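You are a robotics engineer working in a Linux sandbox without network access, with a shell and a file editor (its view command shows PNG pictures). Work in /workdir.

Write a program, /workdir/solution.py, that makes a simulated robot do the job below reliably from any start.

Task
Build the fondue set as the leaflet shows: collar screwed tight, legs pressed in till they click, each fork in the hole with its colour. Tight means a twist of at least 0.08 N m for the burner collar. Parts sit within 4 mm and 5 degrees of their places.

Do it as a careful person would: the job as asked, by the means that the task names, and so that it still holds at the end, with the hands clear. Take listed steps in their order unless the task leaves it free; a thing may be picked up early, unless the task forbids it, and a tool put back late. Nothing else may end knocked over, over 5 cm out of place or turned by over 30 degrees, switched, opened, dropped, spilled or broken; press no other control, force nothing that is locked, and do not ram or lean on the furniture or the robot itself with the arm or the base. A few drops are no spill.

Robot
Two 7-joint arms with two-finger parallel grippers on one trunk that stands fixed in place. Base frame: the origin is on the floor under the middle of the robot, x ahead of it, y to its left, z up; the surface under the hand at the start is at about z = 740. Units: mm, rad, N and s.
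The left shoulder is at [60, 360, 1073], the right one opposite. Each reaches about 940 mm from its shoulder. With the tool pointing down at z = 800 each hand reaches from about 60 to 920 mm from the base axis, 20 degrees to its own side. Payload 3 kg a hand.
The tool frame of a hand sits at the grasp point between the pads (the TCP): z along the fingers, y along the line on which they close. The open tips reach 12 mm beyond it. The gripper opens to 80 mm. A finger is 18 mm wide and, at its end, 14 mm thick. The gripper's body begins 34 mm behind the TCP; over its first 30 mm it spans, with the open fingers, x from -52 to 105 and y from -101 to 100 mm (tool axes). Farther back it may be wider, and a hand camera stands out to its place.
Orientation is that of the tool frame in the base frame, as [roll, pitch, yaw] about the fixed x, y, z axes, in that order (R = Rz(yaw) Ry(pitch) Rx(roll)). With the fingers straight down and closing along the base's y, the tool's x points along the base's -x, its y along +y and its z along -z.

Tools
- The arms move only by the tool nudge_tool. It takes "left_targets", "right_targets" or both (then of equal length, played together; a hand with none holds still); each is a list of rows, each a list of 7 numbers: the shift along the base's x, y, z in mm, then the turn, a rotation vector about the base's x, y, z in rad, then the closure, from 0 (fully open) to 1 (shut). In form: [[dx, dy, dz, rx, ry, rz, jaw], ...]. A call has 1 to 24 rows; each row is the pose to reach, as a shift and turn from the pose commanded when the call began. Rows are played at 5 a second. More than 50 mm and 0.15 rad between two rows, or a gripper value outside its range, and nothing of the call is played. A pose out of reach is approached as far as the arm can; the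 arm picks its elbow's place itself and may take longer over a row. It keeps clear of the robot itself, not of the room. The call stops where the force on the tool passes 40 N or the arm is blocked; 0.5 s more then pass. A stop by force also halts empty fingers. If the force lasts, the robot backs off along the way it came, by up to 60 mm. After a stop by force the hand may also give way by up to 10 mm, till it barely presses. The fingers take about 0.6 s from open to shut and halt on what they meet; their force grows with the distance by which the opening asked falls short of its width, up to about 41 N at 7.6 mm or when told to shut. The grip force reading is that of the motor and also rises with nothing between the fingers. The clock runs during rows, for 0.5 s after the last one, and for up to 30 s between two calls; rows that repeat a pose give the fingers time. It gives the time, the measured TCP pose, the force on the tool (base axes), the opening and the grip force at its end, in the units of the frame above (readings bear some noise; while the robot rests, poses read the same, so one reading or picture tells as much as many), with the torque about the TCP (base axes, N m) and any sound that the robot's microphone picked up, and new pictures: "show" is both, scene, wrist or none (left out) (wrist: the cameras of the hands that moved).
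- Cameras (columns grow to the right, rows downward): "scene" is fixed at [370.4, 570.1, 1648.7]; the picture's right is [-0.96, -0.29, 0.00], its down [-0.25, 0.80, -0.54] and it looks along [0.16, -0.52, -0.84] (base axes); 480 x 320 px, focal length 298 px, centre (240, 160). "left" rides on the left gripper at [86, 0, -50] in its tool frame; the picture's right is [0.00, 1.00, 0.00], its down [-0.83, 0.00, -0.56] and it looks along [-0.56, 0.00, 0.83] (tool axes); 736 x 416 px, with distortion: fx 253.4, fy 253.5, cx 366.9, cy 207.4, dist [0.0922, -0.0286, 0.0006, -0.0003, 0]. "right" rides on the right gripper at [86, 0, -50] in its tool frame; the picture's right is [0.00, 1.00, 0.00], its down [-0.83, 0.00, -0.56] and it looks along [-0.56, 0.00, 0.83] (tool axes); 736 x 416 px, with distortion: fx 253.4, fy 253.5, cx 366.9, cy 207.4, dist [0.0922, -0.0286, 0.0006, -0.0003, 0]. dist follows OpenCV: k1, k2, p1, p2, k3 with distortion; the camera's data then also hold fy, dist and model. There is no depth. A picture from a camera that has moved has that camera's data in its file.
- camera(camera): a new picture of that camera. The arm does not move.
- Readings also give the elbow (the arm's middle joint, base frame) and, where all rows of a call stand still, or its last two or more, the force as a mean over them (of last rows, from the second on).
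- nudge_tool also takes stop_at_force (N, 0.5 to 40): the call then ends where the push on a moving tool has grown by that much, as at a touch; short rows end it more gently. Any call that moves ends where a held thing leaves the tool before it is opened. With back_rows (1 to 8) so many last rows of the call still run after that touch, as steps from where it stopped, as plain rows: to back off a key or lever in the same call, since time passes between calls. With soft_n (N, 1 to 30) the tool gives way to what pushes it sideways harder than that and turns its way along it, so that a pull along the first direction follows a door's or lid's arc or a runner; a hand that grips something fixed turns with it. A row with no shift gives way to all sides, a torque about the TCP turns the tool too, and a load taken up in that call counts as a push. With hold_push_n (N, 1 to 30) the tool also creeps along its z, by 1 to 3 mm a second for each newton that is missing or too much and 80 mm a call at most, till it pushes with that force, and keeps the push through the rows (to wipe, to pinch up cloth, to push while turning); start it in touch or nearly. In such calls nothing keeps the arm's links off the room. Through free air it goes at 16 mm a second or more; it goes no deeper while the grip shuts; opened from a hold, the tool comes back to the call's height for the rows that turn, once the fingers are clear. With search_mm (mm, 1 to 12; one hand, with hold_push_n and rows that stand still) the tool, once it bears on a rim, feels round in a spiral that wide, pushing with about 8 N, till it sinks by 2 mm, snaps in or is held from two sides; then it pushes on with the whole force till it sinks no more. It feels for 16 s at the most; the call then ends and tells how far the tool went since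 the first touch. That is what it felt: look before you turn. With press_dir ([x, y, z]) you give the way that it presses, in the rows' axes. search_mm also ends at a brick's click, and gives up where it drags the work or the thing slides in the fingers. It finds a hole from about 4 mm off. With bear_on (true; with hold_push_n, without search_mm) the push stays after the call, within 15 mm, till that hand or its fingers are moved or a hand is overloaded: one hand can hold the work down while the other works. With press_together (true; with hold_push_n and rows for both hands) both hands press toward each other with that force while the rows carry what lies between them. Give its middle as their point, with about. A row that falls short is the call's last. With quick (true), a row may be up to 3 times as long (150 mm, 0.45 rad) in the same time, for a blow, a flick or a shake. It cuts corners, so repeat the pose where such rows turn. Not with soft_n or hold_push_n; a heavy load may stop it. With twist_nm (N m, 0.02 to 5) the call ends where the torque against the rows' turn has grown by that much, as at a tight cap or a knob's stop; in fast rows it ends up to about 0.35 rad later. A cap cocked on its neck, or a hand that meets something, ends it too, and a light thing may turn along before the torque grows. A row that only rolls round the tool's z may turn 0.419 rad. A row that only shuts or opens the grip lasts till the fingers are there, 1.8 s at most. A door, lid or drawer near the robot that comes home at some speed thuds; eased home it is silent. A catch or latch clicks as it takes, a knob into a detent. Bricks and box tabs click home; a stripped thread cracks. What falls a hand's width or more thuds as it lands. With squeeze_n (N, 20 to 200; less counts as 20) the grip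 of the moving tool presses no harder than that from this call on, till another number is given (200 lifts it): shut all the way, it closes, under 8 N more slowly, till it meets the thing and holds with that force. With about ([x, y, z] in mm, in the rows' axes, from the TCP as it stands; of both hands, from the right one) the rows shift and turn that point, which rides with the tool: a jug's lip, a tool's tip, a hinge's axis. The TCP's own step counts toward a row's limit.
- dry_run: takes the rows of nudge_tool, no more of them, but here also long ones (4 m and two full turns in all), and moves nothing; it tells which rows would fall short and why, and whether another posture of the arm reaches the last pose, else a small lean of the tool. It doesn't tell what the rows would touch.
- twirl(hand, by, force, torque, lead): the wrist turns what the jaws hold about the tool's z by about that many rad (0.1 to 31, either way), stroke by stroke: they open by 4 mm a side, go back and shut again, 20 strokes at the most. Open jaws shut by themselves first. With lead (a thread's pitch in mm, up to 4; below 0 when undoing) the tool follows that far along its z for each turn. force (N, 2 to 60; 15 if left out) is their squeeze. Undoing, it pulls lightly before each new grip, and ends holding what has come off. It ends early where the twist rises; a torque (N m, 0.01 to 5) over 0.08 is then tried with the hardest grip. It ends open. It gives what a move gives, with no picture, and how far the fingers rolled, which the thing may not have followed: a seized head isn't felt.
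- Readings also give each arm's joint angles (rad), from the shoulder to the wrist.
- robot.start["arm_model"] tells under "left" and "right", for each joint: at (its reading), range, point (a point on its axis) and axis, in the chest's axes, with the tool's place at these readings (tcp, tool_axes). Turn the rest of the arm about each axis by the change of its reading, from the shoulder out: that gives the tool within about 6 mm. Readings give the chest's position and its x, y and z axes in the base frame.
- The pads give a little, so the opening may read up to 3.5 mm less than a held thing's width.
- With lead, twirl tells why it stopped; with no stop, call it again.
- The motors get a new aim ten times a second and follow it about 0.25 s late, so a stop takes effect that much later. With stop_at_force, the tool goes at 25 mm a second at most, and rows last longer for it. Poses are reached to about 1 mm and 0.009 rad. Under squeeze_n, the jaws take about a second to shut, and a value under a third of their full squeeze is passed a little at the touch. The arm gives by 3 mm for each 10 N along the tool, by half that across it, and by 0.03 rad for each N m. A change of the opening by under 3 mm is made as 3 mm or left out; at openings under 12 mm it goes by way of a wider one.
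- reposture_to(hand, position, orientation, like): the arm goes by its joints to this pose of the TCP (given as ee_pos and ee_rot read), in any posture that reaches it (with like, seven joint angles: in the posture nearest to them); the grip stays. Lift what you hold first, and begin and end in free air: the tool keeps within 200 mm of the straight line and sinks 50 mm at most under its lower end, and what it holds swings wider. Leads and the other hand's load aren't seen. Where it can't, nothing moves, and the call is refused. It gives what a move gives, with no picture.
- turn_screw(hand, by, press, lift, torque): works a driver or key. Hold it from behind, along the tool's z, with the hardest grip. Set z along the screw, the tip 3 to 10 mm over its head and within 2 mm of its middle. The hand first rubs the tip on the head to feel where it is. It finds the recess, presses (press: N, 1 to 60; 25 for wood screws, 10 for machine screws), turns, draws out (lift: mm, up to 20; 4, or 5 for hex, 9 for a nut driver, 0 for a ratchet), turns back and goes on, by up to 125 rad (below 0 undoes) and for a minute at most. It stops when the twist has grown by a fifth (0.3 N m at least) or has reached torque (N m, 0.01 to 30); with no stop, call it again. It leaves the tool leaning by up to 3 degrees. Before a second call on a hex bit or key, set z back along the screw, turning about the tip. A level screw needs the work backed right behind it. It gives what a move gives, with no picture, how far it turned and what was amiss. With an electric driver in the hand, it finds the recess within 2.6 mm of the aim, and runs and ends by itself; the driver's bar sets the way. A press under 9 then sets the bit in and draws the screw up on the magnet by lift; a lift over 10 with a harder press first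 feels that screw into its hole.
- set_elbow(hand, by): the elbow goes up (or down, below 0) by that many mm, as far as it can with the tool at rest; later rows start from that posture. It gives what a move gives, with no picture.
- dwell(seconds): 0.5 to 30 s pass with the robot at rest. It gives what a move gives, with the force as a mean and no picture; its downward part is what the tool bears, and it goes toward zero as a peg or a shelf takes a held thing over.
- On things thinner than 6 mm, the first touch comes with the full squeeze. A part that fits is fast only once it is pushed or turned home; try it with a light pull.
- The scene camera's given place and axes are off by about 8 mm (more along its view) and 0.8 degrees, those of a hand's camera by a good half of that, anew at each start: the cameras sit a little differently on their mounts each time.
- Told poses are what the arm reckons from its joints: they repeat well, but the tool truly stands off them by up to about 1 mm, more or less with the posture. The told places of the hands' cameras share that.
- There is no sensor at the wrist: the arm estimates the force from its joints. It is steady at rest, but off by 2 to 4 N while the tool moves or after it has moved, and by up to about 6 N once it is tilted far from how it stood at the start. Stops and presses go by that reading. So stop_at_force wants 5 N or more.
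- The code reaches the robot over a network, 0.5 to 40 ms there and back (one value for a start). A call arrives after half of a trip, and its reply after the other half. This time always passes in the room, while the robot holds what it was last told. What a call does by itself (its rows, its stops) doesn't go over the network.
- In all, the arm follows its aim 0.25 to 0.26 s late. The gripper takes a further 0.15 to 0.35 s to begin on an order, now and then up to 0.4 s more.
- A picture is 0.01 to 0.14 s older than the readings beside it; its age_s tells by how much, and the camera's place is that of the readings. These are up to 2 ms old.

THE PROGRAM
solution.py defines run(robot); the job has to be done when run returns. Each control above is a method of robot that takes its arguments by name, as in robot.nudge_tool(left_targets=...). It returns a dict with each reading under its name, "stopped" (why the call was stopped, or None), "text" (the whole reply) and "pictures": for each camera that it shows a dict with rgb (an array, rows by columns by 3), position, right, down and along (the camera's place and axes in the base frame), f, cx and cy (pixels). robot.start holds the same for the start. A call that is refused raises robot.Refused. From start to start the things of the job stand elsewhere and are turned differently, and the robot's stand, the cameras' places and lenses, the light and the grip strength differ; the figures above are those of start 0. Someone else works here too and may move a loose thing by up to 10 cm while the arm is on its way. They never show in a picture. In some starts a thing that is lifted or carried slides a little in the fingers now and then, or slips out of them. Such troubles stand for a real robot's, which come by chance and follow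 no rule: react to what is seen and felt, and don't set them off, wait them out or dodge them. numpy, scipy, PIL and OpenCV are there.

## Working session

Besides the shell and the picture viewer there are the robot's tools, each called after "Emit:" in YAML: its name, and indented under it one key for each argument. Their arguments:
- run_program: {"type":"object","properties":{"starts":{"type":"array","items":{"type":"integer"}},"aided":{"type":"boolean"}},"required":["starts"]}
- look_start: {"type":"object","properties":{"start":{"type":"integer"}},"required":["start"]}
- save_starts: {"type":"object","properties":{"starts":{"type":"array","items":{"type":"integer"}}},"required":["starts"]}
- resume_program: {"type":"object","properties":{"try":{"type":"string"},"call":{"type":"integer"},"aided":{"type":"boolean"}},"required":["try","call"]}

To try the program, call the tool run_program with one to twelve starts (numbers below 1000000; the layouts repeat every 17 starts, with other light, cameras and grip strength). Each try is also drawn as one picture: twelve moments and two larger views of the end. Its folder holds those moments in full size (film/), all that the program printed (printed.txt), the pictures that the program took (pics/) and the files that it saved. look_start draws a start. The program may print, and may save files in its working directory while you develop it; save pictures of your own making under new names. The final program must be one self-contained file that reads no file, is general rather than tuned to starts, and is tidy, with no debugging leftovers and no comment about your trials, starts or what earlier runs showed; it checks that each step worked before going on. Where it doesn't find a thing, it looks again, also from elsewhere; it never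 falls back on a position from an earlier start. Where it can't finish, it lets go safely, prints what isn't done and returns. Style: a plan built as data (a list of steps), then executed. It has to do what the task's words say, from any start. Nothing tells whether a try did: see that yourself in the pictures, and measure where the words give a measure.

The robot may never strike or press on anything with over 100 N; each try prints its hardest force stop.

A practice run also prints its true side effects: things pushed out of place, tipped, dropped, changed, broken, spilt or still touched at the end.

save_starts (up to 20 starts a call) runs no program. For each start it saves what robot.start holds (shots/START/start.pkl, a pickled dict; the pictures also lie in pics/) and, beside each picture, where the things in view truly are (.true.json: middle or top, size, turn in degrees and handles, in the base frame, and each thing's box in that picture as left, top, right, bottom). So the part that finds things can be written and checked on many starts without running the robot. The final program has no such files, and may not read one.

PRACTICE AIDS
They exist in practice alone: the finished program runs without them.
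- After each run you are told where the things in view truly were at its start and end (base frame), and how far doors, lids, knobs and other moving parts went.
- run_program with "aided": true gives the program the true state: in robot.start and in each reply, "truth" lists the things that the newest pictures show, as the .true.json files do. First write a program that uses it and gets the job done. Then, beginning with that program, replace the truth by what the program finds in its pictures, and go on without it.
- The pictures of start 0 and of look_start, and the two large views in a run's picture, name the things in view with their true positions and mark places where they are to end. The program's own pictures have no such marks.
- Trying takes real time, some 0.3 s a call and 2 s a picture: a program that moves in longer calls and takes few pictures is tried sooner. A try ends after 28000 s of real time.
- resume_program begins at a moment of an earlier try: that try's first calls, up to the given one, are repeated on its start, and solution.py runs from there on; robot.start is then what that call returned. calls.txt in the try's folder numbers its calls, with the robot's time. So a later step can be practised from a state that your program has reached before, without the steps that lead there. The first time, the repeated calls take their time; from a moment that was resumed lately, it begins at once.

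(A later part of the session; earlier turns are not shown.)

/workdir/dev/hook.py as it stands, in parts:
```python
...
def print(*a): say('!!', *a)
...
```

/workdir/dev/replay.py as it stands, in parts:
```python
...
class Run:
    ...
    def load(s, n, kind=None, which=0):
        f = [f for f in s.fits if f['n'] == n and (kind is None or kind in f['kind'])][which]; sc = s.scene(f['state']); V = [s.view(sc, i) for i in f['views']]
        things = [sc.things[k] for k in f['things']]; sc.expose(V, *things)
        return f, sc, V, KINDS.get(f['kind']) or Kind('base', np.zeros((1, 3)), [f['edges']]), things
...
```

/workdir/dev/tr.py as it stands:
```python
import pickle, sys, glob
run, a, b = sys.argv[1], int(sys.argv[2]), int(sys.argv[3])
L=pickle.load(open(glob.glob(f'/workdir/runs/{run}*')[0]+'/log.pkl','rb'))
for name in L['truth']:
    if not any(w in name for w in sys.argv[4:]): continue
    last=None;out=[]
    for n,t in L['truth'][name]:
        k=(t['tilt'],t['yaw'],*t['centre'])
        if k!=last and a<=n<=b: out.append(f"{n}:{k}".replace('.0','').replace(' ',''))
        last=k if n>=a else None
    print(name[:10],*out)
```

Emit:
run_program:
  starts: [105,111,102,103,108,110,104,107]
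  aided: true

```text
start 105: the program ran to its end; ended at 1113 s after 485 calls; force stops 0; side effects: none; picture: runs/038_start105/film.png
truly, at the start (base frame, mm): fondue board middle [663.0, -200.0, 761.0], turned -90.0 degrees; burner bowl middle [531.0, -456.0, 753.0], turned -78.0 degrees; fuel cup middle [487.0, -364.0, 756.0], turned -55.0 degrees; snuffer middle [748.0, -416.0, 753.0], turned -142.0 degrees; pot ring middle [541.0, -661.0, 748.0], turned 57.0 degrees; cheese pot middle [793.0, -640.0, 778.0], turned 86.0 degrees; fork rail middle [873.0, 186.0, 762.0], turned -47.0 degrees; red dipping fork middle [643.0, 142.0, 760.0], turned -86.0 degrees; yellow dipping fork middle [635.0, 244.0, 760.0], turned -86.0 degrees; green dipping fork middle [649.0, 74.0, 760.0], turned -86.0 degrees; blue dipping fork middle [638.0, 210.0, 760.0], turned -86.0 degrees; white dipping fork middle [646.0, 108.0, 760.0], turned -86.0 degrees; purple dipping fork middle [640.0, 176.0, 760.0], turned -86.0 degrees; pickle bowl middle [802.0, 37.0, 761.0], turned 82.0 degrees; pickle bowl middle [827.0, -101.0, 761.0], turned 13.0 degrees; pickle bowl middle [862.0, -233.0, 761.0], turned 179.0 degrees
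truly, at the end (base frame, mm): fondue board middle [663.0, -200.0, 761.0], turned -90.0 degrees; burner bowl middle [531.0, -456.0, 753.0], turned -78.0 degrees; fuel cup middle [487.0, -364.0, 756.0], turned -55.0 degrees; snuffer middle [748.0, -416.0, 753.0], turned -142.0 degrees; pot ring middle [541.0, -661.0, 748.0], turned 57.0 degrees; cheese pot middle [793.0, -640.0, 778.0], turned 86.0 degrees; fork rail middle [663.0, -55.0, 788.0], turned -90.0 degrees; red dipping fork middle [605.0, -52.0, 873.0], turned 108.0 degrees; yellow dipping fork middle [631.0, -47.0, 873.0], turned 108.0 degrees; green dipping fork middle [656.0, -49.0, 873.0], turned 105.0 degrees; blue dipping fork middle [684.0, -49.0, 873.0], turned 112.0 degrees; white dipping fork middle [710.0, -47.0, 873.0], turned 113.0 degrees; purple dipping fork middle [736.0, -48.0, 873.0], turned 112.0 degrees; pickle bowl middle [802.0, 37.0, 761.0], turned 82.0 degrees; pickle bowl middle [827.0, -101.0, 761.0], turned 13.0 degrees; pickle bowl middle [862.0, -233.0, 761.0], turned 179.0 degrees

start 111: the program ran to its end; ended at 1081 s after 469 calls; force stops 0; side effects: none; picture: runs/038_start111/film.png
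truly, at the start (base frame, mm): fondue board middle [544.0, 10.0, 761.0], turned -90.0 degrees; burner bowl middle [407.0, -261.0, 753.0], turned -85.0 degrees; fuel cup middle [371.0, -86.0, 756.0], turned 135.0 degrees; snuffer middle [339.0, 105.0, 753.0], turned 112.0 degrees; pot ring middle [436.0, -418.0, 748.0], turned -10.0 degrees; cheese pot middle [613.0, -317.0, 778.0], turned -2.0 degrees; fork rail middle [665.0, 364.0, 762.0], turned 10.0 degrees; red dipping fork middle [472.0, 335.0, 760.0], turned -84.0 degrees; yellow dipping fork middle [460.0, 436.0, 760.0], turned -84.0 degrees; green dipping fork middle [480.0, 267.0, 760.0], turned -84.0 degrees; blue dipping fork middle [464.0, 402.0, 760.0], turned -84.0 degrees; white dipping fork middle [476.0, 301.0, 760.0], turned -84.0 degrees; purple dipping fork middle [468.0, 369.0, 760.0], turned -84.0 degrees; pickle bowl middle [740.0, -8.0, 761.0], turned 6.0 degrees; pickle bowl middle [740.0, -103.0, 761.0], turned 3.0 degrees; pickle bowl middle [759.0, 185.0, 761.0], turned 43.0 degrees
truly, at the end (base frame, mm): fondue board middle [544.0, 10.0, 761.0], turned -90.0 degrees; burner bowl middle [407.0, -261.0, 753.0], turned -85.0 degrees; fuel cup middle [371.0, -86.0, 756.0], turned 135.0 degrees; pot ring middle [436.0, -418.0, 748.0], turned -10.0 degrees; cheese pot middle [613.0, -317.0, 778.0], turned -2.0 degrees; fork rail middle [545.0, 155.0, 788.0], turned -90.0 degrees; red dipping fork middle [485.0, 159.0, 873.0], turned 108.0 degrees; yellow dipping fork middle [513.0, 162.0, 873.0], turned 109.0 degrees; green dipping fork middle [537.0, 159.0, 873.0], turned 105.0 degrees; blue dipping fork middle [564.0, 160.0, 873.0], turned 113.0 degrees; white dipping fork middle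 [591.0, 163.0, 873.0], turned 113.0 degrees; purple dipping fork middle [617.0, 163.0, 873.0], turned 113.0 degrees; pickle bowl middle [740.0, -8.0, 761.0], turned 6.0 degrees; pickle bowl middle [740.0, -103.0, 761.0], turned 3.0 degrees; pickle bowl middle [759.0, 185.0, 761.0], turned 43.0 degrees; burner collar middle [379.0, 18.0, 752.0], turned -173.0 degrees

start 102: the program ran to its end; ended at 951 s after 426 calls; force stops 0; side effects: none; picture: runs/038_start102/film.png
truly, at the start (base frame, mm): fondue board middle [667.0, -30.0, 761.0], turned -89.0 degrees; snuffer middle [471.0, -9.0, 753.0], turned -75.0 degrees; pot ring middle [518.0, -458.0, 748.0], turned -22.0 degrees; cheese pot middle [766.0, -388.0, 778.0], turned 90.0 degrees; fork rail middle [745.0, 340.0, 762.0], turned -177.0 degrees; red dipping fork middle [531.0, 318.0, 760.0], turned -95.0 degrees; yellow dipping fork middle [540.0, 420.0, 760.0], turned -95.0 degrees; green dipping fork middle [526.0, 250.0, 760.0], turned -95.0 degrees; blue dipping fork middle [537.0, 386.0, 760.0], turned -95.0 degrees; white dipping fork middle [528.0, 284.0, 760.0], turned -95.0 degrees; purple dipping fork middle [534.0, 352.0, 760.0], turned -95.0 degrees; pickle bowl middle [826.0, 214.0, 761.0], turned -136.0 degrees; pickle bowl middle [846.0, 87.0, 761.0], turned 131.0 degrees; pickle bowl middle [839.0, -168.0, 761.0], turned -43.0 degrees; burner collar middle [474.0, -108.0, 752.0], turned 62.0 degrees; stand leg middle [474.0, 161.0, 800.0], turned -86.0 degrees
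truly, at the end (base frame, mm): fondue board middle [667.0, -30.0, 761.0], turned -89.0 degrees; burner bowl middle [495.0, -261.0, 753.0], turned -99.0 degrees; fuel cup middle [461.0, -187.0, 756.0], turned -175.0 degrees; snuffer middle [471.0, -9.0, 753.0], turned -75.0 degrees; pot ring middle [518.0, -458.0, 748.0], turned -22.0 degrees; cheese pot middle [766.0, -388.0, 778.0], turned 90.0 degrees; fork rail middle [663.0, 115.0, 788.0], turned -89.0 degrees; red dipping fork middle [596.0, 116.0, 874.0], turned 109.0 degrees; yellow dipping fork middle [621.0, 119.0, 873.0], turned 112.0 degrees; green dipping fork middle [648.0, 120.0, 873.0], turned 112.0 degrees; blue dipping fork middle [672.0, 120.0, 873.0], turned 114.0 degrees; white dipping fork middle [698.0, 120.0, 873.0], turned 114.0 degrees; purple dipping fork middle [725.0, 121.0, 873.0], turned 114.0 degrees; pickle bowl middle [826.0, 214.0, 761.0], turned -136.0 degrees; pickle bowl middle [846.0, 87.0, 761.0], turned 131.0 degrees; pickle bowl middle [839.0, -168.0, 761.0], turned -43.0 degrees

start 103: the program ran to its end; ended at 931 s after 416 calls; force stops 3, the hardest at 48 N; side effects: none; picture: runs/038_start103/film.png
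truly, at the start (base frame, mm): fondue board middle [560.0, 10.0, 761.0], turned -90.0 degrees; burner bowl middle [411.0, -242.0, 753.0], turned -80.0 degrees; fuel cup middle [361.0, -126.0, 756.0], turned -82.0 degrees; snuffer middle [373.0, 27.0, 753.0], turned -90.0 degrees; pot ring middle [412.0, -409.0, 748.0], turned -53.0 degrees; cheese pot middle [668.0, -433.0, 778.0], turned -36.0 degrees; fork rail middle [821.0, 232.0, 762.0], turned 84.0 degrees; red dipping fork middle [576.0, 340.0, 760.0], turned -98.0 degrees; yellow dipping fork middle [590.0, 441.0, 760.0], turned -98.0 degrees; green dipping fork middle [567.0, 273.0, 760.0], turned -98.0 degrees; blue dipping fork middle [585.0, 408.0, 760.0], turned -98.0 degrees; white dipping fork middle [572.0, 306.0, 760.0], turned -98.0 degrees; purple dipping fork middle [581.0, 374.0, 760.0], turned -98.0 degrees; pickle bowl middle [748.0, 79.0, 761.0], turned -125.0 degrees; pickle bowl middle [705.0, -245.0, 761.0], turned -5.0 degrees; pickle bowl middle [738.0, -23.0, 761.0], turned -87.0 degrees
truly, at the end (base frame, mm): fondue board middle [560.0, 10.0, 761.0], turned -90.0 degrees; burner bowl middle [411.0, -242.0, 753.0], turned -80.0 degrees; fuel cup middle [361.0, -126.0, 756.0], turned -82.0 degrees; snuffer middle [373.0, 27.0, 753.0], turned -90.0 degrees; pot ring middle [412.0, -409.0, 748.0], turned -53.0 degrees; cheese pot middle [668.0, -433.0, 778.0], turned -36.0 degrees; fork rail middle [560.0, 154.0, 788.0], turned -90.0 degrees; red dipping fork middle [492.0, 160.0, 873.0], turned 113.0 degrees; yellow dipping fork middle [520.0, 160.0, 873.0], turned 113.0 degrees; green dipping fork middle [547.0, 159.0, 873.0], turned 112.0 degrees; blue dipping fork middle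 [565.0, 162.0, 873.0], turned 112.0 degrees; white dipping fork middle [591.0, 147.0, 873.0], turned 112.0 degrees; purple dipping fork middle [617.0, 147.0, 873.0], turned 112.0 degrees; pickle bowl middle [748.0, 79.0, 761.0], turned -125.0 degrees; pickle bowl middle [705.0, -245.0, 761.0], turned -5.0 degrees; pickle bowl middle [738.0, -23.0, 761.0], turned -87.0 degrees

start 108: the program ran to its end; ended at 1965 s after 667 calls; force stops 10, the hardest at 51 N; side effects: none; picture: runs/038_start108/film.png
truly, at the start (base frame, mm): fondue board middle [663.0, -64.0, 761.0], turned -87.0 degrees; burner bowl middle [574.0, -306.0, 753.0], turned -76.0 degrees; fuel cup middle [469.0, -331.0, 756.0], turned -115.0 degrees; snuffer middle [472.0, -62.0, 753.0], turned 93.0 degrees; pot ring middle [500.0, -497.0, 748.0], turned 41.0 degrees; cheese pot middle [810.0, -462.0, 778.0], turned -148.0 degrees; fork rail middle [855.0, 255.0, 762.0], turned -78.0 degrees; red dipping fork middle [598.0, 222.0, 760.0], turned -86.0 degrees; yellow dipping fork middle [591.0, 324.0, 760.0], turned -86.0 degrees; green dipping fork middle [603.0, 154.0, 760.0], turned -86.0 degrees; blue dipping fork middle [594.0, 290.0, 760.0], turned -86.0 degrees; white dipping fork middle [601.0, 188.0, 760.0], turned -86.0 degrees; purple dipping fork middle [596.0, 256.0, 760.0], turned -86.0 degrees; pickle bowl middle [858.0, -6.0, 761.0], turned -55.0 degrees; pickle bowl middle [842.0, 123.0, 761.0], turned -64.0 degrees; pickle bowl middle [831.0, -246.0, 761.0], turned -75.0 degrees
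truly, at the end (base frame, mm): fondue board middle [663.0, -64.0, 761.0], turned -87.0 degrees; burner bowl middle [574.0, -306.0, 753.0], turned -76.0 degrees; fuel cup middle [469.0, -331.0, 756.0], turned -115.0 degrees; snuffer middle [472.0, -62.0, 753.0], turned 93.0 degrees; pot ring middle [500.0, -497.0, 748.0], turned 41.0 degrees; cheese pot middle [810.0, -462.0, 778.0], turned -148.0 degrees; fork rail middle [654.0, 81.0, 788.0], turned -87.0 degrees; red dipping fork middle [582.0, 82.0, 873.0], turned 116.0 degrees; yellow dipping fork middle [609.0, 84.0, 873.0], turned 116.0 degrees; green dipping fork middle [646.0, 80.0, 873.0], turned 118.0 degrees; blue dipping fork middle [660.0, 74.0, 873.0], turned 116.0 degrees; white dipping fork middle [686.0, 76.0, 873.0], turned 116.0 degrees; purple dipping fork middle [712.0, 77.0, 873.0], turned 116.0 degrees; pickle bowl middle [858.0, -6.0, 761.0], turned -55.0 degrees; pickle bowl middle [842.0, 123.0, 761.0], turned -64.0 degrees; pickle bowl middle [831.0, -246.0, 761.0], turned -75.0 degrees

start 110: the program ran to its end; ended at 1155 s after 508 calls; force stops 3, the hardest at 50 N; side effects: none; picture: runs/038_start110/film.png
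truly, at the start (base frame, mm): fondue board middle [663.0, -150.0, 761.0], turned -90.0 degrees; burner bowl middle [497.0, -416.0, 753.0], turned -95.0 degrees; fuel cup middle [605.0, -376.0, 756.0], turned -128.0 degrees; snuffer middle [486.0, -107.0, 753.0], turned -163.0 degrees; pot ring middle [526.0, -627.0, 748.0], turned 63.0 degrees; cheese pot middle [805.0, -536.0, 778.0], turned -29.0 degrees; fork rail middle [852.0, 158.0, 762.0], turned -37.0 degrees; red dipping fork middle [537.0, 208.0, 760.0], turned -86.0 degrees; yellow dipping fork middle [529.0, 309.0, 760.0], turned -86.0 degrees; green dipping fork middle [541.0, 140.0, 760.0], turned -86.0 degrees; blue dipping fork middle [532.0, 275.0, 760.0], turned -86.0 degrees; white dipping fork middle [539.0, 174.0, 760.0], turned -86.0 degrees; purple dipping fork middle [534.0, 242.0, 760.0], turned -86.0 degrees; pickle bowl middle [863.0, -60.0, 761.0], turned -2.0 degrees; pickle bowl middle [829.0, -149.0, 761.0], turned -85.0 degrees; pickle bowl middle [834.0, -295.0, 761.0], turned -149.0 degrees
truly, at the end (base frame, mm): fondue board middle [663.0, -150.0, 761.0], turned -90.0 degrees; burner bowl middle [497.0, -416.0, 753.0], turned -95.0 degrees; fuel cup middle [605.0, -376.0, 756.0], turned -128.0 degrees; snuffer middle [486.0, -107.0, 753.0], turned -163.0 degrees; pot ring middle [526.0, -627.0, 748.0], turned 63.0 degrees; cheese pot middle [805.0, -536.0, 778.0], turned -29.0 degrees; fork rail middle [662.0, -5.0, 788.0], turned -90.0 degrees; red dipping fork middle [592.0, 2.0, 873.0], turned 110.0 degrees; yellow dipping fork middle [618.0, 0.0, 873.0], turned 111.0 degrees; green dipping fork middle [654.0, -2.0, 873.0], turned 111.0 degrees; blue dipping fork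 middle [670.0, 3.0, 873.0], turned 112.0 degrees; white dipping fork middle [696.0, 3.0, 873.0], turned 112.0 degrees; purple dipping fork middle [723.0, 3.0, 873.0], turned 112.0 degrees; pickle bowl middle [863.0, -60.0, 761.0], turned -2.0 degrees; pickle bowl middle [829.0, -149.0, 761.0], turned -85.0 degrees; pickle bowl middle [834.0, -295.0, 761.0], turned -149.0 degrees

start 104: the program ran to its end; ended at 1056 s after 455 calls; force stops 0; side effects: none; picture: runs/038_start104/film.png
truly, at the start (base frame, mm): fondue board middle [661.0, 8.0, 761.0], turned -90.0 degrees; burner bowl middle [548.0, -281.0, 753.0], turned -157.0 degrees; fuel cup middle [499.0, -167.0, 756.0], turned -59.0 degrees; snuffer middle [495.0, 20.0, 753.0], turned -3.0 degrees; pot ring middle [593.0, -466.0, 748.0], turned -11.0 degrees; cheese pot middle [836.0, -392.0, 778.0], turned -13.0 degrees; fork rail middle [929.0, 359.0, 762.0], turned 62.0 degrees; red dipping fork middle [640.0, 364.0, 760.0], turned -106.0 degrees; yellow dipping fork middle [669.0, 462.0, 760.0], turned -106.0 degrees; green dipping fork middle [621.0, 298.0, 760.0], turned -106.0 degrees; blue dipping fork middle [659.0, 429.0, 760.0], turned -106.0 degrees; white dipping fork middle [631.0, 331.0, 760.0], turned -106.0 degrees; purple dipping fork middle [650.0, 396.0, 760.0], turned -106.0 degrees; pickle bowl middle [834.0, 131.0, 761.0], turned -152.0 degrees; pickle bowl middle [833.0, 21.0, 761.0], turned -35.0 degrees; pickle bowl middle [842.0, -182.0, 761.0], turned -7.0 degrees
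truly, at the end (base frame, mm): fondue board middle [661.0, 8.0, 761.0], turned -90.0 degrees; burner bowl middle [548.0, -281.0, 753.0], turned -157.0 degrees; fuel cup middle [499.0, -167.0, 756.0], turned -59.0 degrees; snuffer middle [495.0, 20.0, 753.0], turned -3.0 degrees; pot ring middle [593.0, -466.0, 748.0], turned -11.0 degrees; cheese pot middle [836.0, -392.0, 778.0], turned -13.0 degrees; fork rail middle [662.0, 154.0, 788.0], turned -90.0 degrees; red dipping fork middle [604.0, 159.0, 873.0], turned 110.0 degrees; yellow dipping fork middle [630.0, 160.0, 873.0], turned 110.0 degrees; green dipping fork middle [656.0, 156.0, 873.0], turned 109.0 degrees; blue dipping fork middle [681.0, 157.0, 873.0], turned 113.0 degrees; white dipping fork middle [708.0, 156.0, 873.0], turned 22.0 degrees; purple dipping fork middle [734.0, 161.0, 873.0], turned 112.0 degrees; pickle bowl middle [834.0, 131.0, 761.0], turned -152.0 degrees; pickle bowl middle [833.0, 21.0, 761.0], turned -35.0 degrees; burner collar middle [494.0, -70.0, 752.0], turned -84.0 degrees

start 107: the program ran to its end; ended at 861 s after 373 calls; force stops 0; side effects: none; picture: runs/038_start107/film.png
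truly, at the start (base frame, mm): fondue board middle [651.0, 9.0, 761.0], turned -92.0 degrees; burner bowl middle [648.0, -239.0, 753.0], turned -107.0 degrees; fuel cup middle [462.0, -169.0, 756.0], turned -83.0 degrees; snuffer middle [433.0, 100.0, 753.0], turned 148.0 degrees; pot ring middle [593.0, -445.0, 748.0], turned -108.0 degrees; cheese pot middle [865.0, -365.0, 778.0], turned -110.0 degrees; fork rail middle [835.0, 236.0, 762.0], turned 91.0 degrees; red dipping fork middle [612.0, 358.0, 760.0], turned -87.0 degrees; yellow dipping fork middle [607.0, 460.0, 760.0], turned -87.0 degrees; green dipping fork middle [616.0, 290.0, 760.0], turned -87.0 degrees; blue dipping fork middle [609.0, 426.0, 760.0], turned -87.0 degrees; white dipping fork middle [614.0, 324.0, 760.0], turned -87.0 degrees; purple dipping fork middle [610.0, 392.0, 760.0], turned -87.0 degrees; pickle bowl middle [827.0, 364.0, 761.0], turned 103.0 degrees; pickle bowl middle [830.0, 120.0, 761.0], turned 107.0 degrees; pickle bowl middle [838.0, -44.0, 761.0], turned -147.0 degrees
truly, at the end (base frame, mm): fondue board middle [651.0, 9.0, 761.0], turned -92.0 degrees; burner bowl middle [648.0, -239.0, 753.0], turned -107.0 degrees; fuel cup middle [462.0, -169.0, 756.0], turned -83.0 degrees; snuffer middle [433.0, 100.0, 753.0], turned 148.0 degrees; pot ring middle [593.0, -445.0, 748.0], turned -108.0 degrees; cheese pot middle [865.0, -365.0, 778.0], turned -110.0 degrees; fork rail middle [656.0, 155.0, 788.0], turned -92.0 degrees; red dipping fork middle [595.0, 160.0, 873.0], turned 109.0 degrees; yellow dipping fork middle [622.0, 159.0, 873.0], turned 109.0 degrees; green dipping fork middle [651.0, 162.0, 873.0], turned 111.0 degrees; blue dipping fork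 middle [676.0, 157.0, 873.0], turned 111.0 degrees; white dipping fork middle [703.0, 157.0, 873.0], turned 111.0 degrees; purple dipping fork middle [729.0, 160.0, 873.0], turned 110.0 degrees; pickle bowl middle [827.0, 364.0, 761.0], turned 103.0 degrees; pickle bowl middle [830.0, 120.0, 761.0], turned 107.0 degrees; pickle bowl middle [838.0, -44.0, 761.0], turned -147.0 degrees
```

```bash
cd /workdir; cat > dev/creep3.py <<'E'
import pickle, glob, sys, numpy as np
H=dict(purple=65,white=39,blue=13,green=-13,yellow=-39,red=-65)
for r in sorted(sum((glob.glob(f'/workdir/runs/{a}*') for a in sys.argv[1:]), [])):
    L = pickle.load(open(r+'/log.pkl','rb')); T=L['truth']; txt=open(r+'/log.txt').read()
    print(r[-8:], *[l[7:] for l in txt.split('\n') if 'VAR' in l], txt.strip().split('\n')[-1].split(']')[1])
    rail=T['fork rail'][-1][1]; a=np.radians(rail['yaw']+90)
    for c,x in H.items():
        hole=rail['centre'][:2]+x*np.array([np.cos(a),np.sin(a)]); out=[]; last=None
        for n,t in T[c+' dipping fork']:
            d=np.rint(t['centre'][:2]-hole).astype(int)
            if abs(t['centre'][2]-873)<2.5 and t['tilt']<10 and abs(d).max()<14:
                if last is None or t['tilt']!=last[0] or abs(d-last[1]).max()>2: out.append(f"{n}:{t['tilt']}({d[0]},{d[1]})"); last=(t['tilt'],d)
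        print('  ',c[:2],*out[:6])
E
python3 dev/creep3.py 038_start102 038_start103 038_start104 038_start105 038_start107 038_start110 038_start111; grep -h "passed its" runs/038_start1{03,10}/log.txt | cut -c1-150; grep '!!' runs/038_start108/log.txt | cut -c1-100
```

```text
start102 VAR (135, 1.1, 0.021)  END rss=333 t=952 real=1604
   pu 137:1(-2,3) 262:2(-2,4) 411:3(-3,5)
   wh 198:1(-2,2) 314:2(-3,3) 413:3(-4,4)
   bl 262:1(-2,2) 315:2(-3,3) 412:3(-4,5)
   gr 315:1(-2,2) 366:2(-2,4)
   ye 366:1(-2,2) 367:2(-2,5) 411:3(-2,5)
   re 412:1(-2,2)
start103 VAR (135, 1.1, 0.021)  END rss=339 t=931 real=1665
   pu 137:1(-2,1) 138:5(-3,7) 142:4(-3,7) 286:5(-4,7) 287:6(-5,-7) 339:4(-7,0)
   wh 205:1(-2,2) 206:3(-3,5) 287:6(-5,-7) 339:4(-7,1) 345:5(-7,-3) 346:7(-8,-7)
   bl 251:1(-1,2) 252:7(-7,8) 286:6(-6,8) 287:7(-7,8) 292:6(-5,8) 296:7(-8,8)
   gr 297:1(-2,3) 298:7(-8,8) 338:6(-7,7) 339:6(-8,-5) 346:2(0,5)
   ye 356:1(-2,2) 357:3(-1,6)
   re 401:1(-2,2) 402:3(-3,6)
start104 VAR (45, 1.7, 0.016)  END rss=323 t=1056 real=1786
   pu 170:1(2,0) 171:5(6,4) 247:7(7,7)
   wh 247:1(2,2) 248:5(7,2)
   bl 312:1(2,2) 313:3(5,3)
   gr 354:1(2,2) 355:5(7,2)
   ye 395:2(3,2) 396:6(7,6)
   re 439:2(3,2) 440:5(7,5)
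start105 VAR (45, 1.1, 0.021)  END rss=397 t=1113 real=1748
   pu 157:1(2,2) 158:5(7,5) 407:6(7,6)
   wh 231:2(1,2) 232:6(8,6) 442:7(8,7)
   bl 306:2(2,2) 307:5(7,4) 406:6(8,5)
   gr 356:2(3,2) 357:3(5,3) 405:4(5,4)
   ye 406:2(3,1) 407:7(7,7) 411:6(7,7) 458:7(7,7)
   re 459:2(2,2) 460:5(7,3)
start107 VAR (45, 1.7, 0.016)  END rss=348 t=861 real=1536
   pu 127:2(2,1) 128:7(8,7)
   wh 169:1(2,2) 170:5(8,3)
   bl 233:2(2,2) 234:4(7,2) 273:5(7,2)
   gr 272:2(2,1) 273:7(8,7)
   ye 313:2(3,2) 314:3(5,2)
   re 353:1(3,2) 354:2(4,3)
start110 VAR (135, 0.6, 0.028)  END rss=316 t=1154 real=1863
   pu 156:1(-2,3) 364:2(-2,3) 413:3(-3,5) 419:4(-4,6) 425:5(-4,8)
   wh 234:1(-2,3) 235:2(-2,3) 413:3(-3,5) 419:4(-4,6) 425:6(-5,8)
   bl 312:1(-2,3) 313:2(-3,3) 412:3(-4,4) 419:4(-4,6) 425:6(-5,8)
   gr 365:2(-1,3) 366:5(-6,6) 413:7(-7,8) 425:3(5,3)
   ye 435:2(-2,3) 436:4(-5,5)
   re 488:2(-2,2) 489:5(-5,7)
start111 VAR (45, 1.1, 0.021)  END rss=337 t=1081 real=1833
   pu 150:2(2,2) 151:7(7,8)
   wh 207:1(2,2) 208:7(7,8)
   bl 269:1(2,2) 270:4(6,4) 330:5(6,5)
   gr 330:1(2,2) 331:3(5,3) 444:4(5,4)
   ye 391:2(2,2) 392:6(7,6)
   re 444:2(2,3) 445:4(5,4)
[286]    l {} [543.7 152.3 990. ] F [-0.2  1.8  5. ] op 10.6 | stopped in row 7 (left hand): the force on the tool passed its limit at 44 N (the readi
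[286] !! Mishap with the green fork: the left arm was stopped: stopped in row 7 (left hand): the force on the tool passed its limit at 44 N (the readi
[338]    l {} [519.2 151.  990.6] F [-0.7  1.6  3.4] op 10.6 | stopped in row 7 (left hand): the force on the tool passed its limit at 48 N (the readi
[338] !! Mishap with the yellow fork: the left arm was stopped: stopped in row 7 (left hand): the force on the tool passed its limit at 48 N (the read
[345]    l {} [518.9 148.1 990.5] F [0.5 2.6 2. ] op 10.6 | stopped in row 7 (left hand): the force on the tool passed its limit at 47 N (the readings
[345] !! Mishap with the yellow fork: the left arm was stopped: stopped in row 7 (left hand): the force on the tool passed its limit at 47 N (the read
[412]    l {} [621.5  -6.6 991.4] F [-3.5  1.3  8.3] op 10.7 | stopped in row 5 (left hand): the force on the tool passed its limit at 50 N (the readi
[412] !! Mishap with the yellow fork: the left arm was stopped: stopped in row 5 (left hand): the force on the tool passed its limit at 50 N (the read
[418]    l {} [621.4  -6.3 991.1] F [-3.6  1.5  6.6] op 10.7 | stopped in row 5 (left hand): the force on the tool passed its limit at 48 N (the readi
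[418] !! Mishap with the yellow fork: the left arm was stopped: stopped in row 5 (left hand): the force on the tool passed its limit at 48 N (the read
[424]    l {} [621.3  -6.2 991.2] F [-4.2  1.1  8.3] op 10.7 | stopped in row 5 (left hand): the force on the tool passed its limit at 46 N (the readi
[424] !! Mishap with the yellow fork: the left arm was stopped: stopped in row 5 (left hand): the force on the tool passed its limit at 46 N (the read
[0] !! VAR (135, 0.6, 0.028)
[90] !! Mishap with the fork rail: it slipped out of the fingers.
[199] !! Mishap with the white fork: the left arm was stopped: stopped in row 7 (left hand): the for
[206] !! Mishap with the white fork: the fingers met something.
[230] !! Mishap with the white fork: the fingers met something.
[369] !! Mishap with the green fork: the fingers met something.
[390] !! Mishap with the green fork: the fingers met something.
[409] !! Mishap with the green fork: the fingers met something.
[434] !! Mishap with the green fork: it slipped out of the fingers.
[553] !! Mishap with the yellow fork: the left arm was stopped: stopped in row 2 (left hand): the fo
[560] !! Mishap with the yellow fork: the left arm was stopped: stopped in row 2 (left hand): the fo
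[567] !! Mishap with the yellow fork: the left arm was stopped: stopped in row 2 (left hand): the fo
[574] !! Mishap with the yellow fork: the left arm was stopped: stopped in row 2 (left hand): the fo
[580] !! Mishap with the yellow fork: the left arm was stopped: stopped in row 7 (left hand): the fo
[587] !! Mishap with the yellow fork: the left arm was stopped: stopped in row 2 (left hand): the fo
[594] !! Mishap with the yellow fork: the left arm was stopped: stopped in row 3 (left hand): the fo
[601] !! Mishap with the yellow fork: the left arm was stopped: stopped in row 2 (left hand): the fo
```

```bash
cd /workdir && cat > dev/fk8.py <<'E'
import pickle, glob, sys, numpy as np
np.set_printoptions(precision=1, suppress=True, linewidth=200); rows=[]
for r in sorted(sum((glob.glob(f'/workdir/runs/{a}*') for a in sys.argv[1:]), [])):
    L = pickle.load(open(r+'/log.pkl','rb')); T=L['truth']; out=[]
    for f in L['fits']:
        if f['kind'].endswith(' fork') and abs(f['slack'][3]-0.06)<1e-6 and f['m']:
            t=[t for n,t in T[f['kind'].replace(' fork',' dipping fork')] if n<=f['n']][-1]; b=f['best']
            mid=b[:3,3]+107.5*b[:3,2]; lean=np.degrees(np.arccos(b[2,2]))
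            rows.append([*(mid-t['centre'])[:2], lean-t['tilt'], t['tilt']]); out.append(f"{t['tilt']}:{lean:.1f}/{f['m']:.2f}")
    print(r[-3:],*out[:14])
rows=np.array(rows); print(len(rows), rows.mean(0), rows.std(0))
E
python3 dev/fk8.py 038 035_start9[2348]; grep -v '    fit' runs/038_start108/log.txt | awk -F'[][]' '$2>=176 && $2<=235' | cut -c1-150; python3 dev/tr.py 038_start108 176 235 white purple rack
```

```text
t92 3:3.7/0.61 3:3.5/0.61 3:3.7/0.59 2:3.0/0.48 2:2.3/0.55 3:5.6/0.62 6:6.0/0.64 4:3.9/0.60 3:3.9/0.66 3:3.6/0.56 2:2.8/0.57 3:3.0/0.67
t93 4:4.1/0.62 3:5.6/0.58 3:3.3/0.57 2:3.7/0.59 3:4.4/0.52 3:3.5/0.60 6:6.0/0.68 4:4.2/0.64 4:4.3/0.68 3:3.1/0.70 3:3.1/0.60 3:3.3/0.59
t94 4:4.2/0.62 3:0.8/0.42 3:2.7/0.65 3:3.3/0.56 3:3.5/0.45 3:2.8/0.58 6:6.6/0.66 4:4.7/0.58 4:4.4/0.65 3:3.7/0.55 3:3.7/0.51 3:2.9/0.65
t98 2:2.5/0.56 3:2.2/0.47 5:5.7/0.54 3:3.0/0.53 2:2.7/0.56 3:3.3/0.56 7:7.2/0.59 7:7.3/0.60 7:7.2/0.59 4:4.1/0.68 3:2.9/0.72 3:3.1/0.62
102 1:1.3/0.65 1:2.4/0.49 1:1.7/0.61 1:1.8/0.56 2:1.8/0.52 1:3.2/0.53
103 4:5.7/0.51 3:5.3/0.50 7:8.2/0.55 7:7.7/0.48 3:3.2/0.50 3:3.4/0.51
104 5:4.9/0.64 5:5.0/0.45 3:3.5/0.58 5:5.0/0.55 6:6.2/0.48 5:5.6/0.53
105 5:5.0/0.62 6:6.4/0.56 5:5.2/0.58 3:3.8/0.57 6:6.8/0.49 5:5.3/0.51
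107 7:6.9/0.62 5:5.4/0.48 4:4.6/0.58 7:6.9/0.53 3:2.6/0.46 2:2.7/0.57
108 6:6.4/0.66 4:3.9/0.50 1:1.3/0.63 7:6.6/0.58 4:4.5/0.53 6:5.8/0.43
110 1:2.0/0.68 2:2.6/0.57 2:2.0/0.68 5:5.5/0.63 4:4.2/0.59 5:5.2/0.62
111 7:7.1/0.65 7:6.8/0.56 4:4.7/0.59 3:3.6/0.60 6:6.3/0.46 4:4.1/0.52
96 [ 0.  -0.7  0.4  3.8] [2.2 1.6 0.7 1.7]
[178]    l {'stop_at_force': 7} [707.1  87.6 941.6] F [-0.1  0.   3.9] op 10.4 | stopped in row 9 
[178]   inserted at [-0.45  0.28  0.48] F [-0.1  0.   3.9]
[193] === 15 white fork t=501 real=1055
[193]   pick left [600. 188. 760.] cost 7.7 grip [  7.   0. 200.] z [-1.  0. -0.] q [ 0.38  0.17 -0.    2.47  0.    0.51  0.43]
[199]    l {} [514.8 178.  811.7] F [ 1.2 -0.7  2.8] op 20.5 | stopped in row 7 (left hand): the force on the tool passed its limit at 42 N (the readi
[199] !! Mishap with the white fork: the left arm was stopped: stopped in row 7 (left hand): the force on the tool passed its limit at 42 N (the readi
[200]   rescue white fork
[200]   pick left [600. 188. 761.] cost 4.4 grip [  9.   0. 160.] z [-0.97  0.   -0.25] q [ 0.45  0.22 -0.12  2.48 -0.32  0.23  0.7 ]
[206]    l {'stop_at_force': 8.0} [548.1 185.7 775.2] F [-0.4  0.  -0.2] op 23.8 | stopped in row 6 
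[206] !! Mishap with the white fork: the fingers met something.
[215]     fallen white fork 2 160 0.31 [601. 188. 759.] 89 (0.6, [601.0, 188.0, 760.0], 90)
[219]     fallen white fork 3 30 0.32 [601. 188. 760.] 89 (0.4, [601.0, 188.0, 760.0], 90)
[219]   found again white fork [600.8 188.2 760.3] lean 89 board [-47. 255.  -6.] (0.4, [601.0, 188.0, 760.0], 90)
[219]   rescue white fork
[219]   pick left [601. 188. 760.] cost 4.3 grip [  9.   0. 160.] z [-0.97 -0.   -0.25] q [ 0.36  0.22 -0.03  2.47 -0.33  0.25 -2.44]
[230]    l {'stop_at_force': 8.0} [550.8 185.1 776.5] F [1.4 0.2 2.3] op 22.7 | stopped in row 6 
[230] !! Mishap with the white fork: the fingers met something.
white dipp 176:(90,-86,601,188,760)
purple dip 176:(0,116,719,84,923) 177:(1,116,718,86,892) 178:(2,116,718,86,874) 179:(7,116,712,92,873) 185:(6,116,712,91,873) 206:(7,116,712,91,873) 207:(7,116,712,92,873) 230:(7,116,712,91,873)
```

```bash
cd /workdir; ls; ls dev runs | head -150; wc -l src/*.py
```

```text
__pycache__
dev
pics
runs
shots
solution.py
src
start0
tmp
dev:
base0.py
build.sh
cal0.pkl
cals.pkl
cam0.py
creep.py
creep2.py
creep3.py
drops.py
e1.py
e2.py
e3.py
e4.py
e5.py
ed.py
ends.py
fake.py
fk2.py
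fk3.py
fk4.py
fk5.py
fk6.py
fk7.py
fk8.py
forks.py
from.py
gaps.py
hook.py
lib.py
m1.py
m2.py
m3.py
m4.py
m5.py
meas.py
merits.py
moves.py
pos.pkl
replay.py
resume.sh
show.sh
t1.py
t10.py
t11.py
t12.py
t13.py
t14.py
t15.py
t16.py
t17.py
t18.py
t19.py
t2.py
t20.py
t21.py
t22.py
t23.py
t24.py
t25.py
t26.py
t27.py
t28.py
t29.py
t3.py
t30.py
t31.py
t32.py
t33.py
t34.py
t35.py
t36.py
t37.py
t38.py
t39.py
t4.py
t40.py
t41.py
t42.py
t43.py
t5.py
t50.py
t51.py
t52.py
t53.py
t54.py
t55.py
t6.py
t60.py
t61.py
t62.py
t7.py
t8.py
t9.py
tl.py
tr.py
v1.py
v2.py
v3.py
x1.py
x2.py
x3.py
x_corner.py
x_creep.py
x_fork.py
x_pot.py

runs:
002_start1
003_start0
004_start0
005_start0
006_start0
006_start1
006_start2
006_start3
006_start4
006_start5
006_start6
006_start7
006_start8
007_start10
007_start11
007_start12
007_start13
007_start14
007_start15
007_start16
007_start9
008_start0
009_start0
010_start0
011_start0
012_start0
013_start0
014_start0
015_start0
016_start0
017_start0
018_start0
019_start0
020_start0
021_start0
022_start0
023_start1
023_start10
023_start11
023_start12
023_start2
023_start3
   118 src/00_head.py
   204 src/10_parts.py
   367 src/20_vision.py
   204 src/30_arm.py
   332 src/40_scene.py
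   224 src/50_grips.py
   134 src/55_fallen.py
   218 src/60_skills.py
   333 src/70_job.py
  2134 total
```

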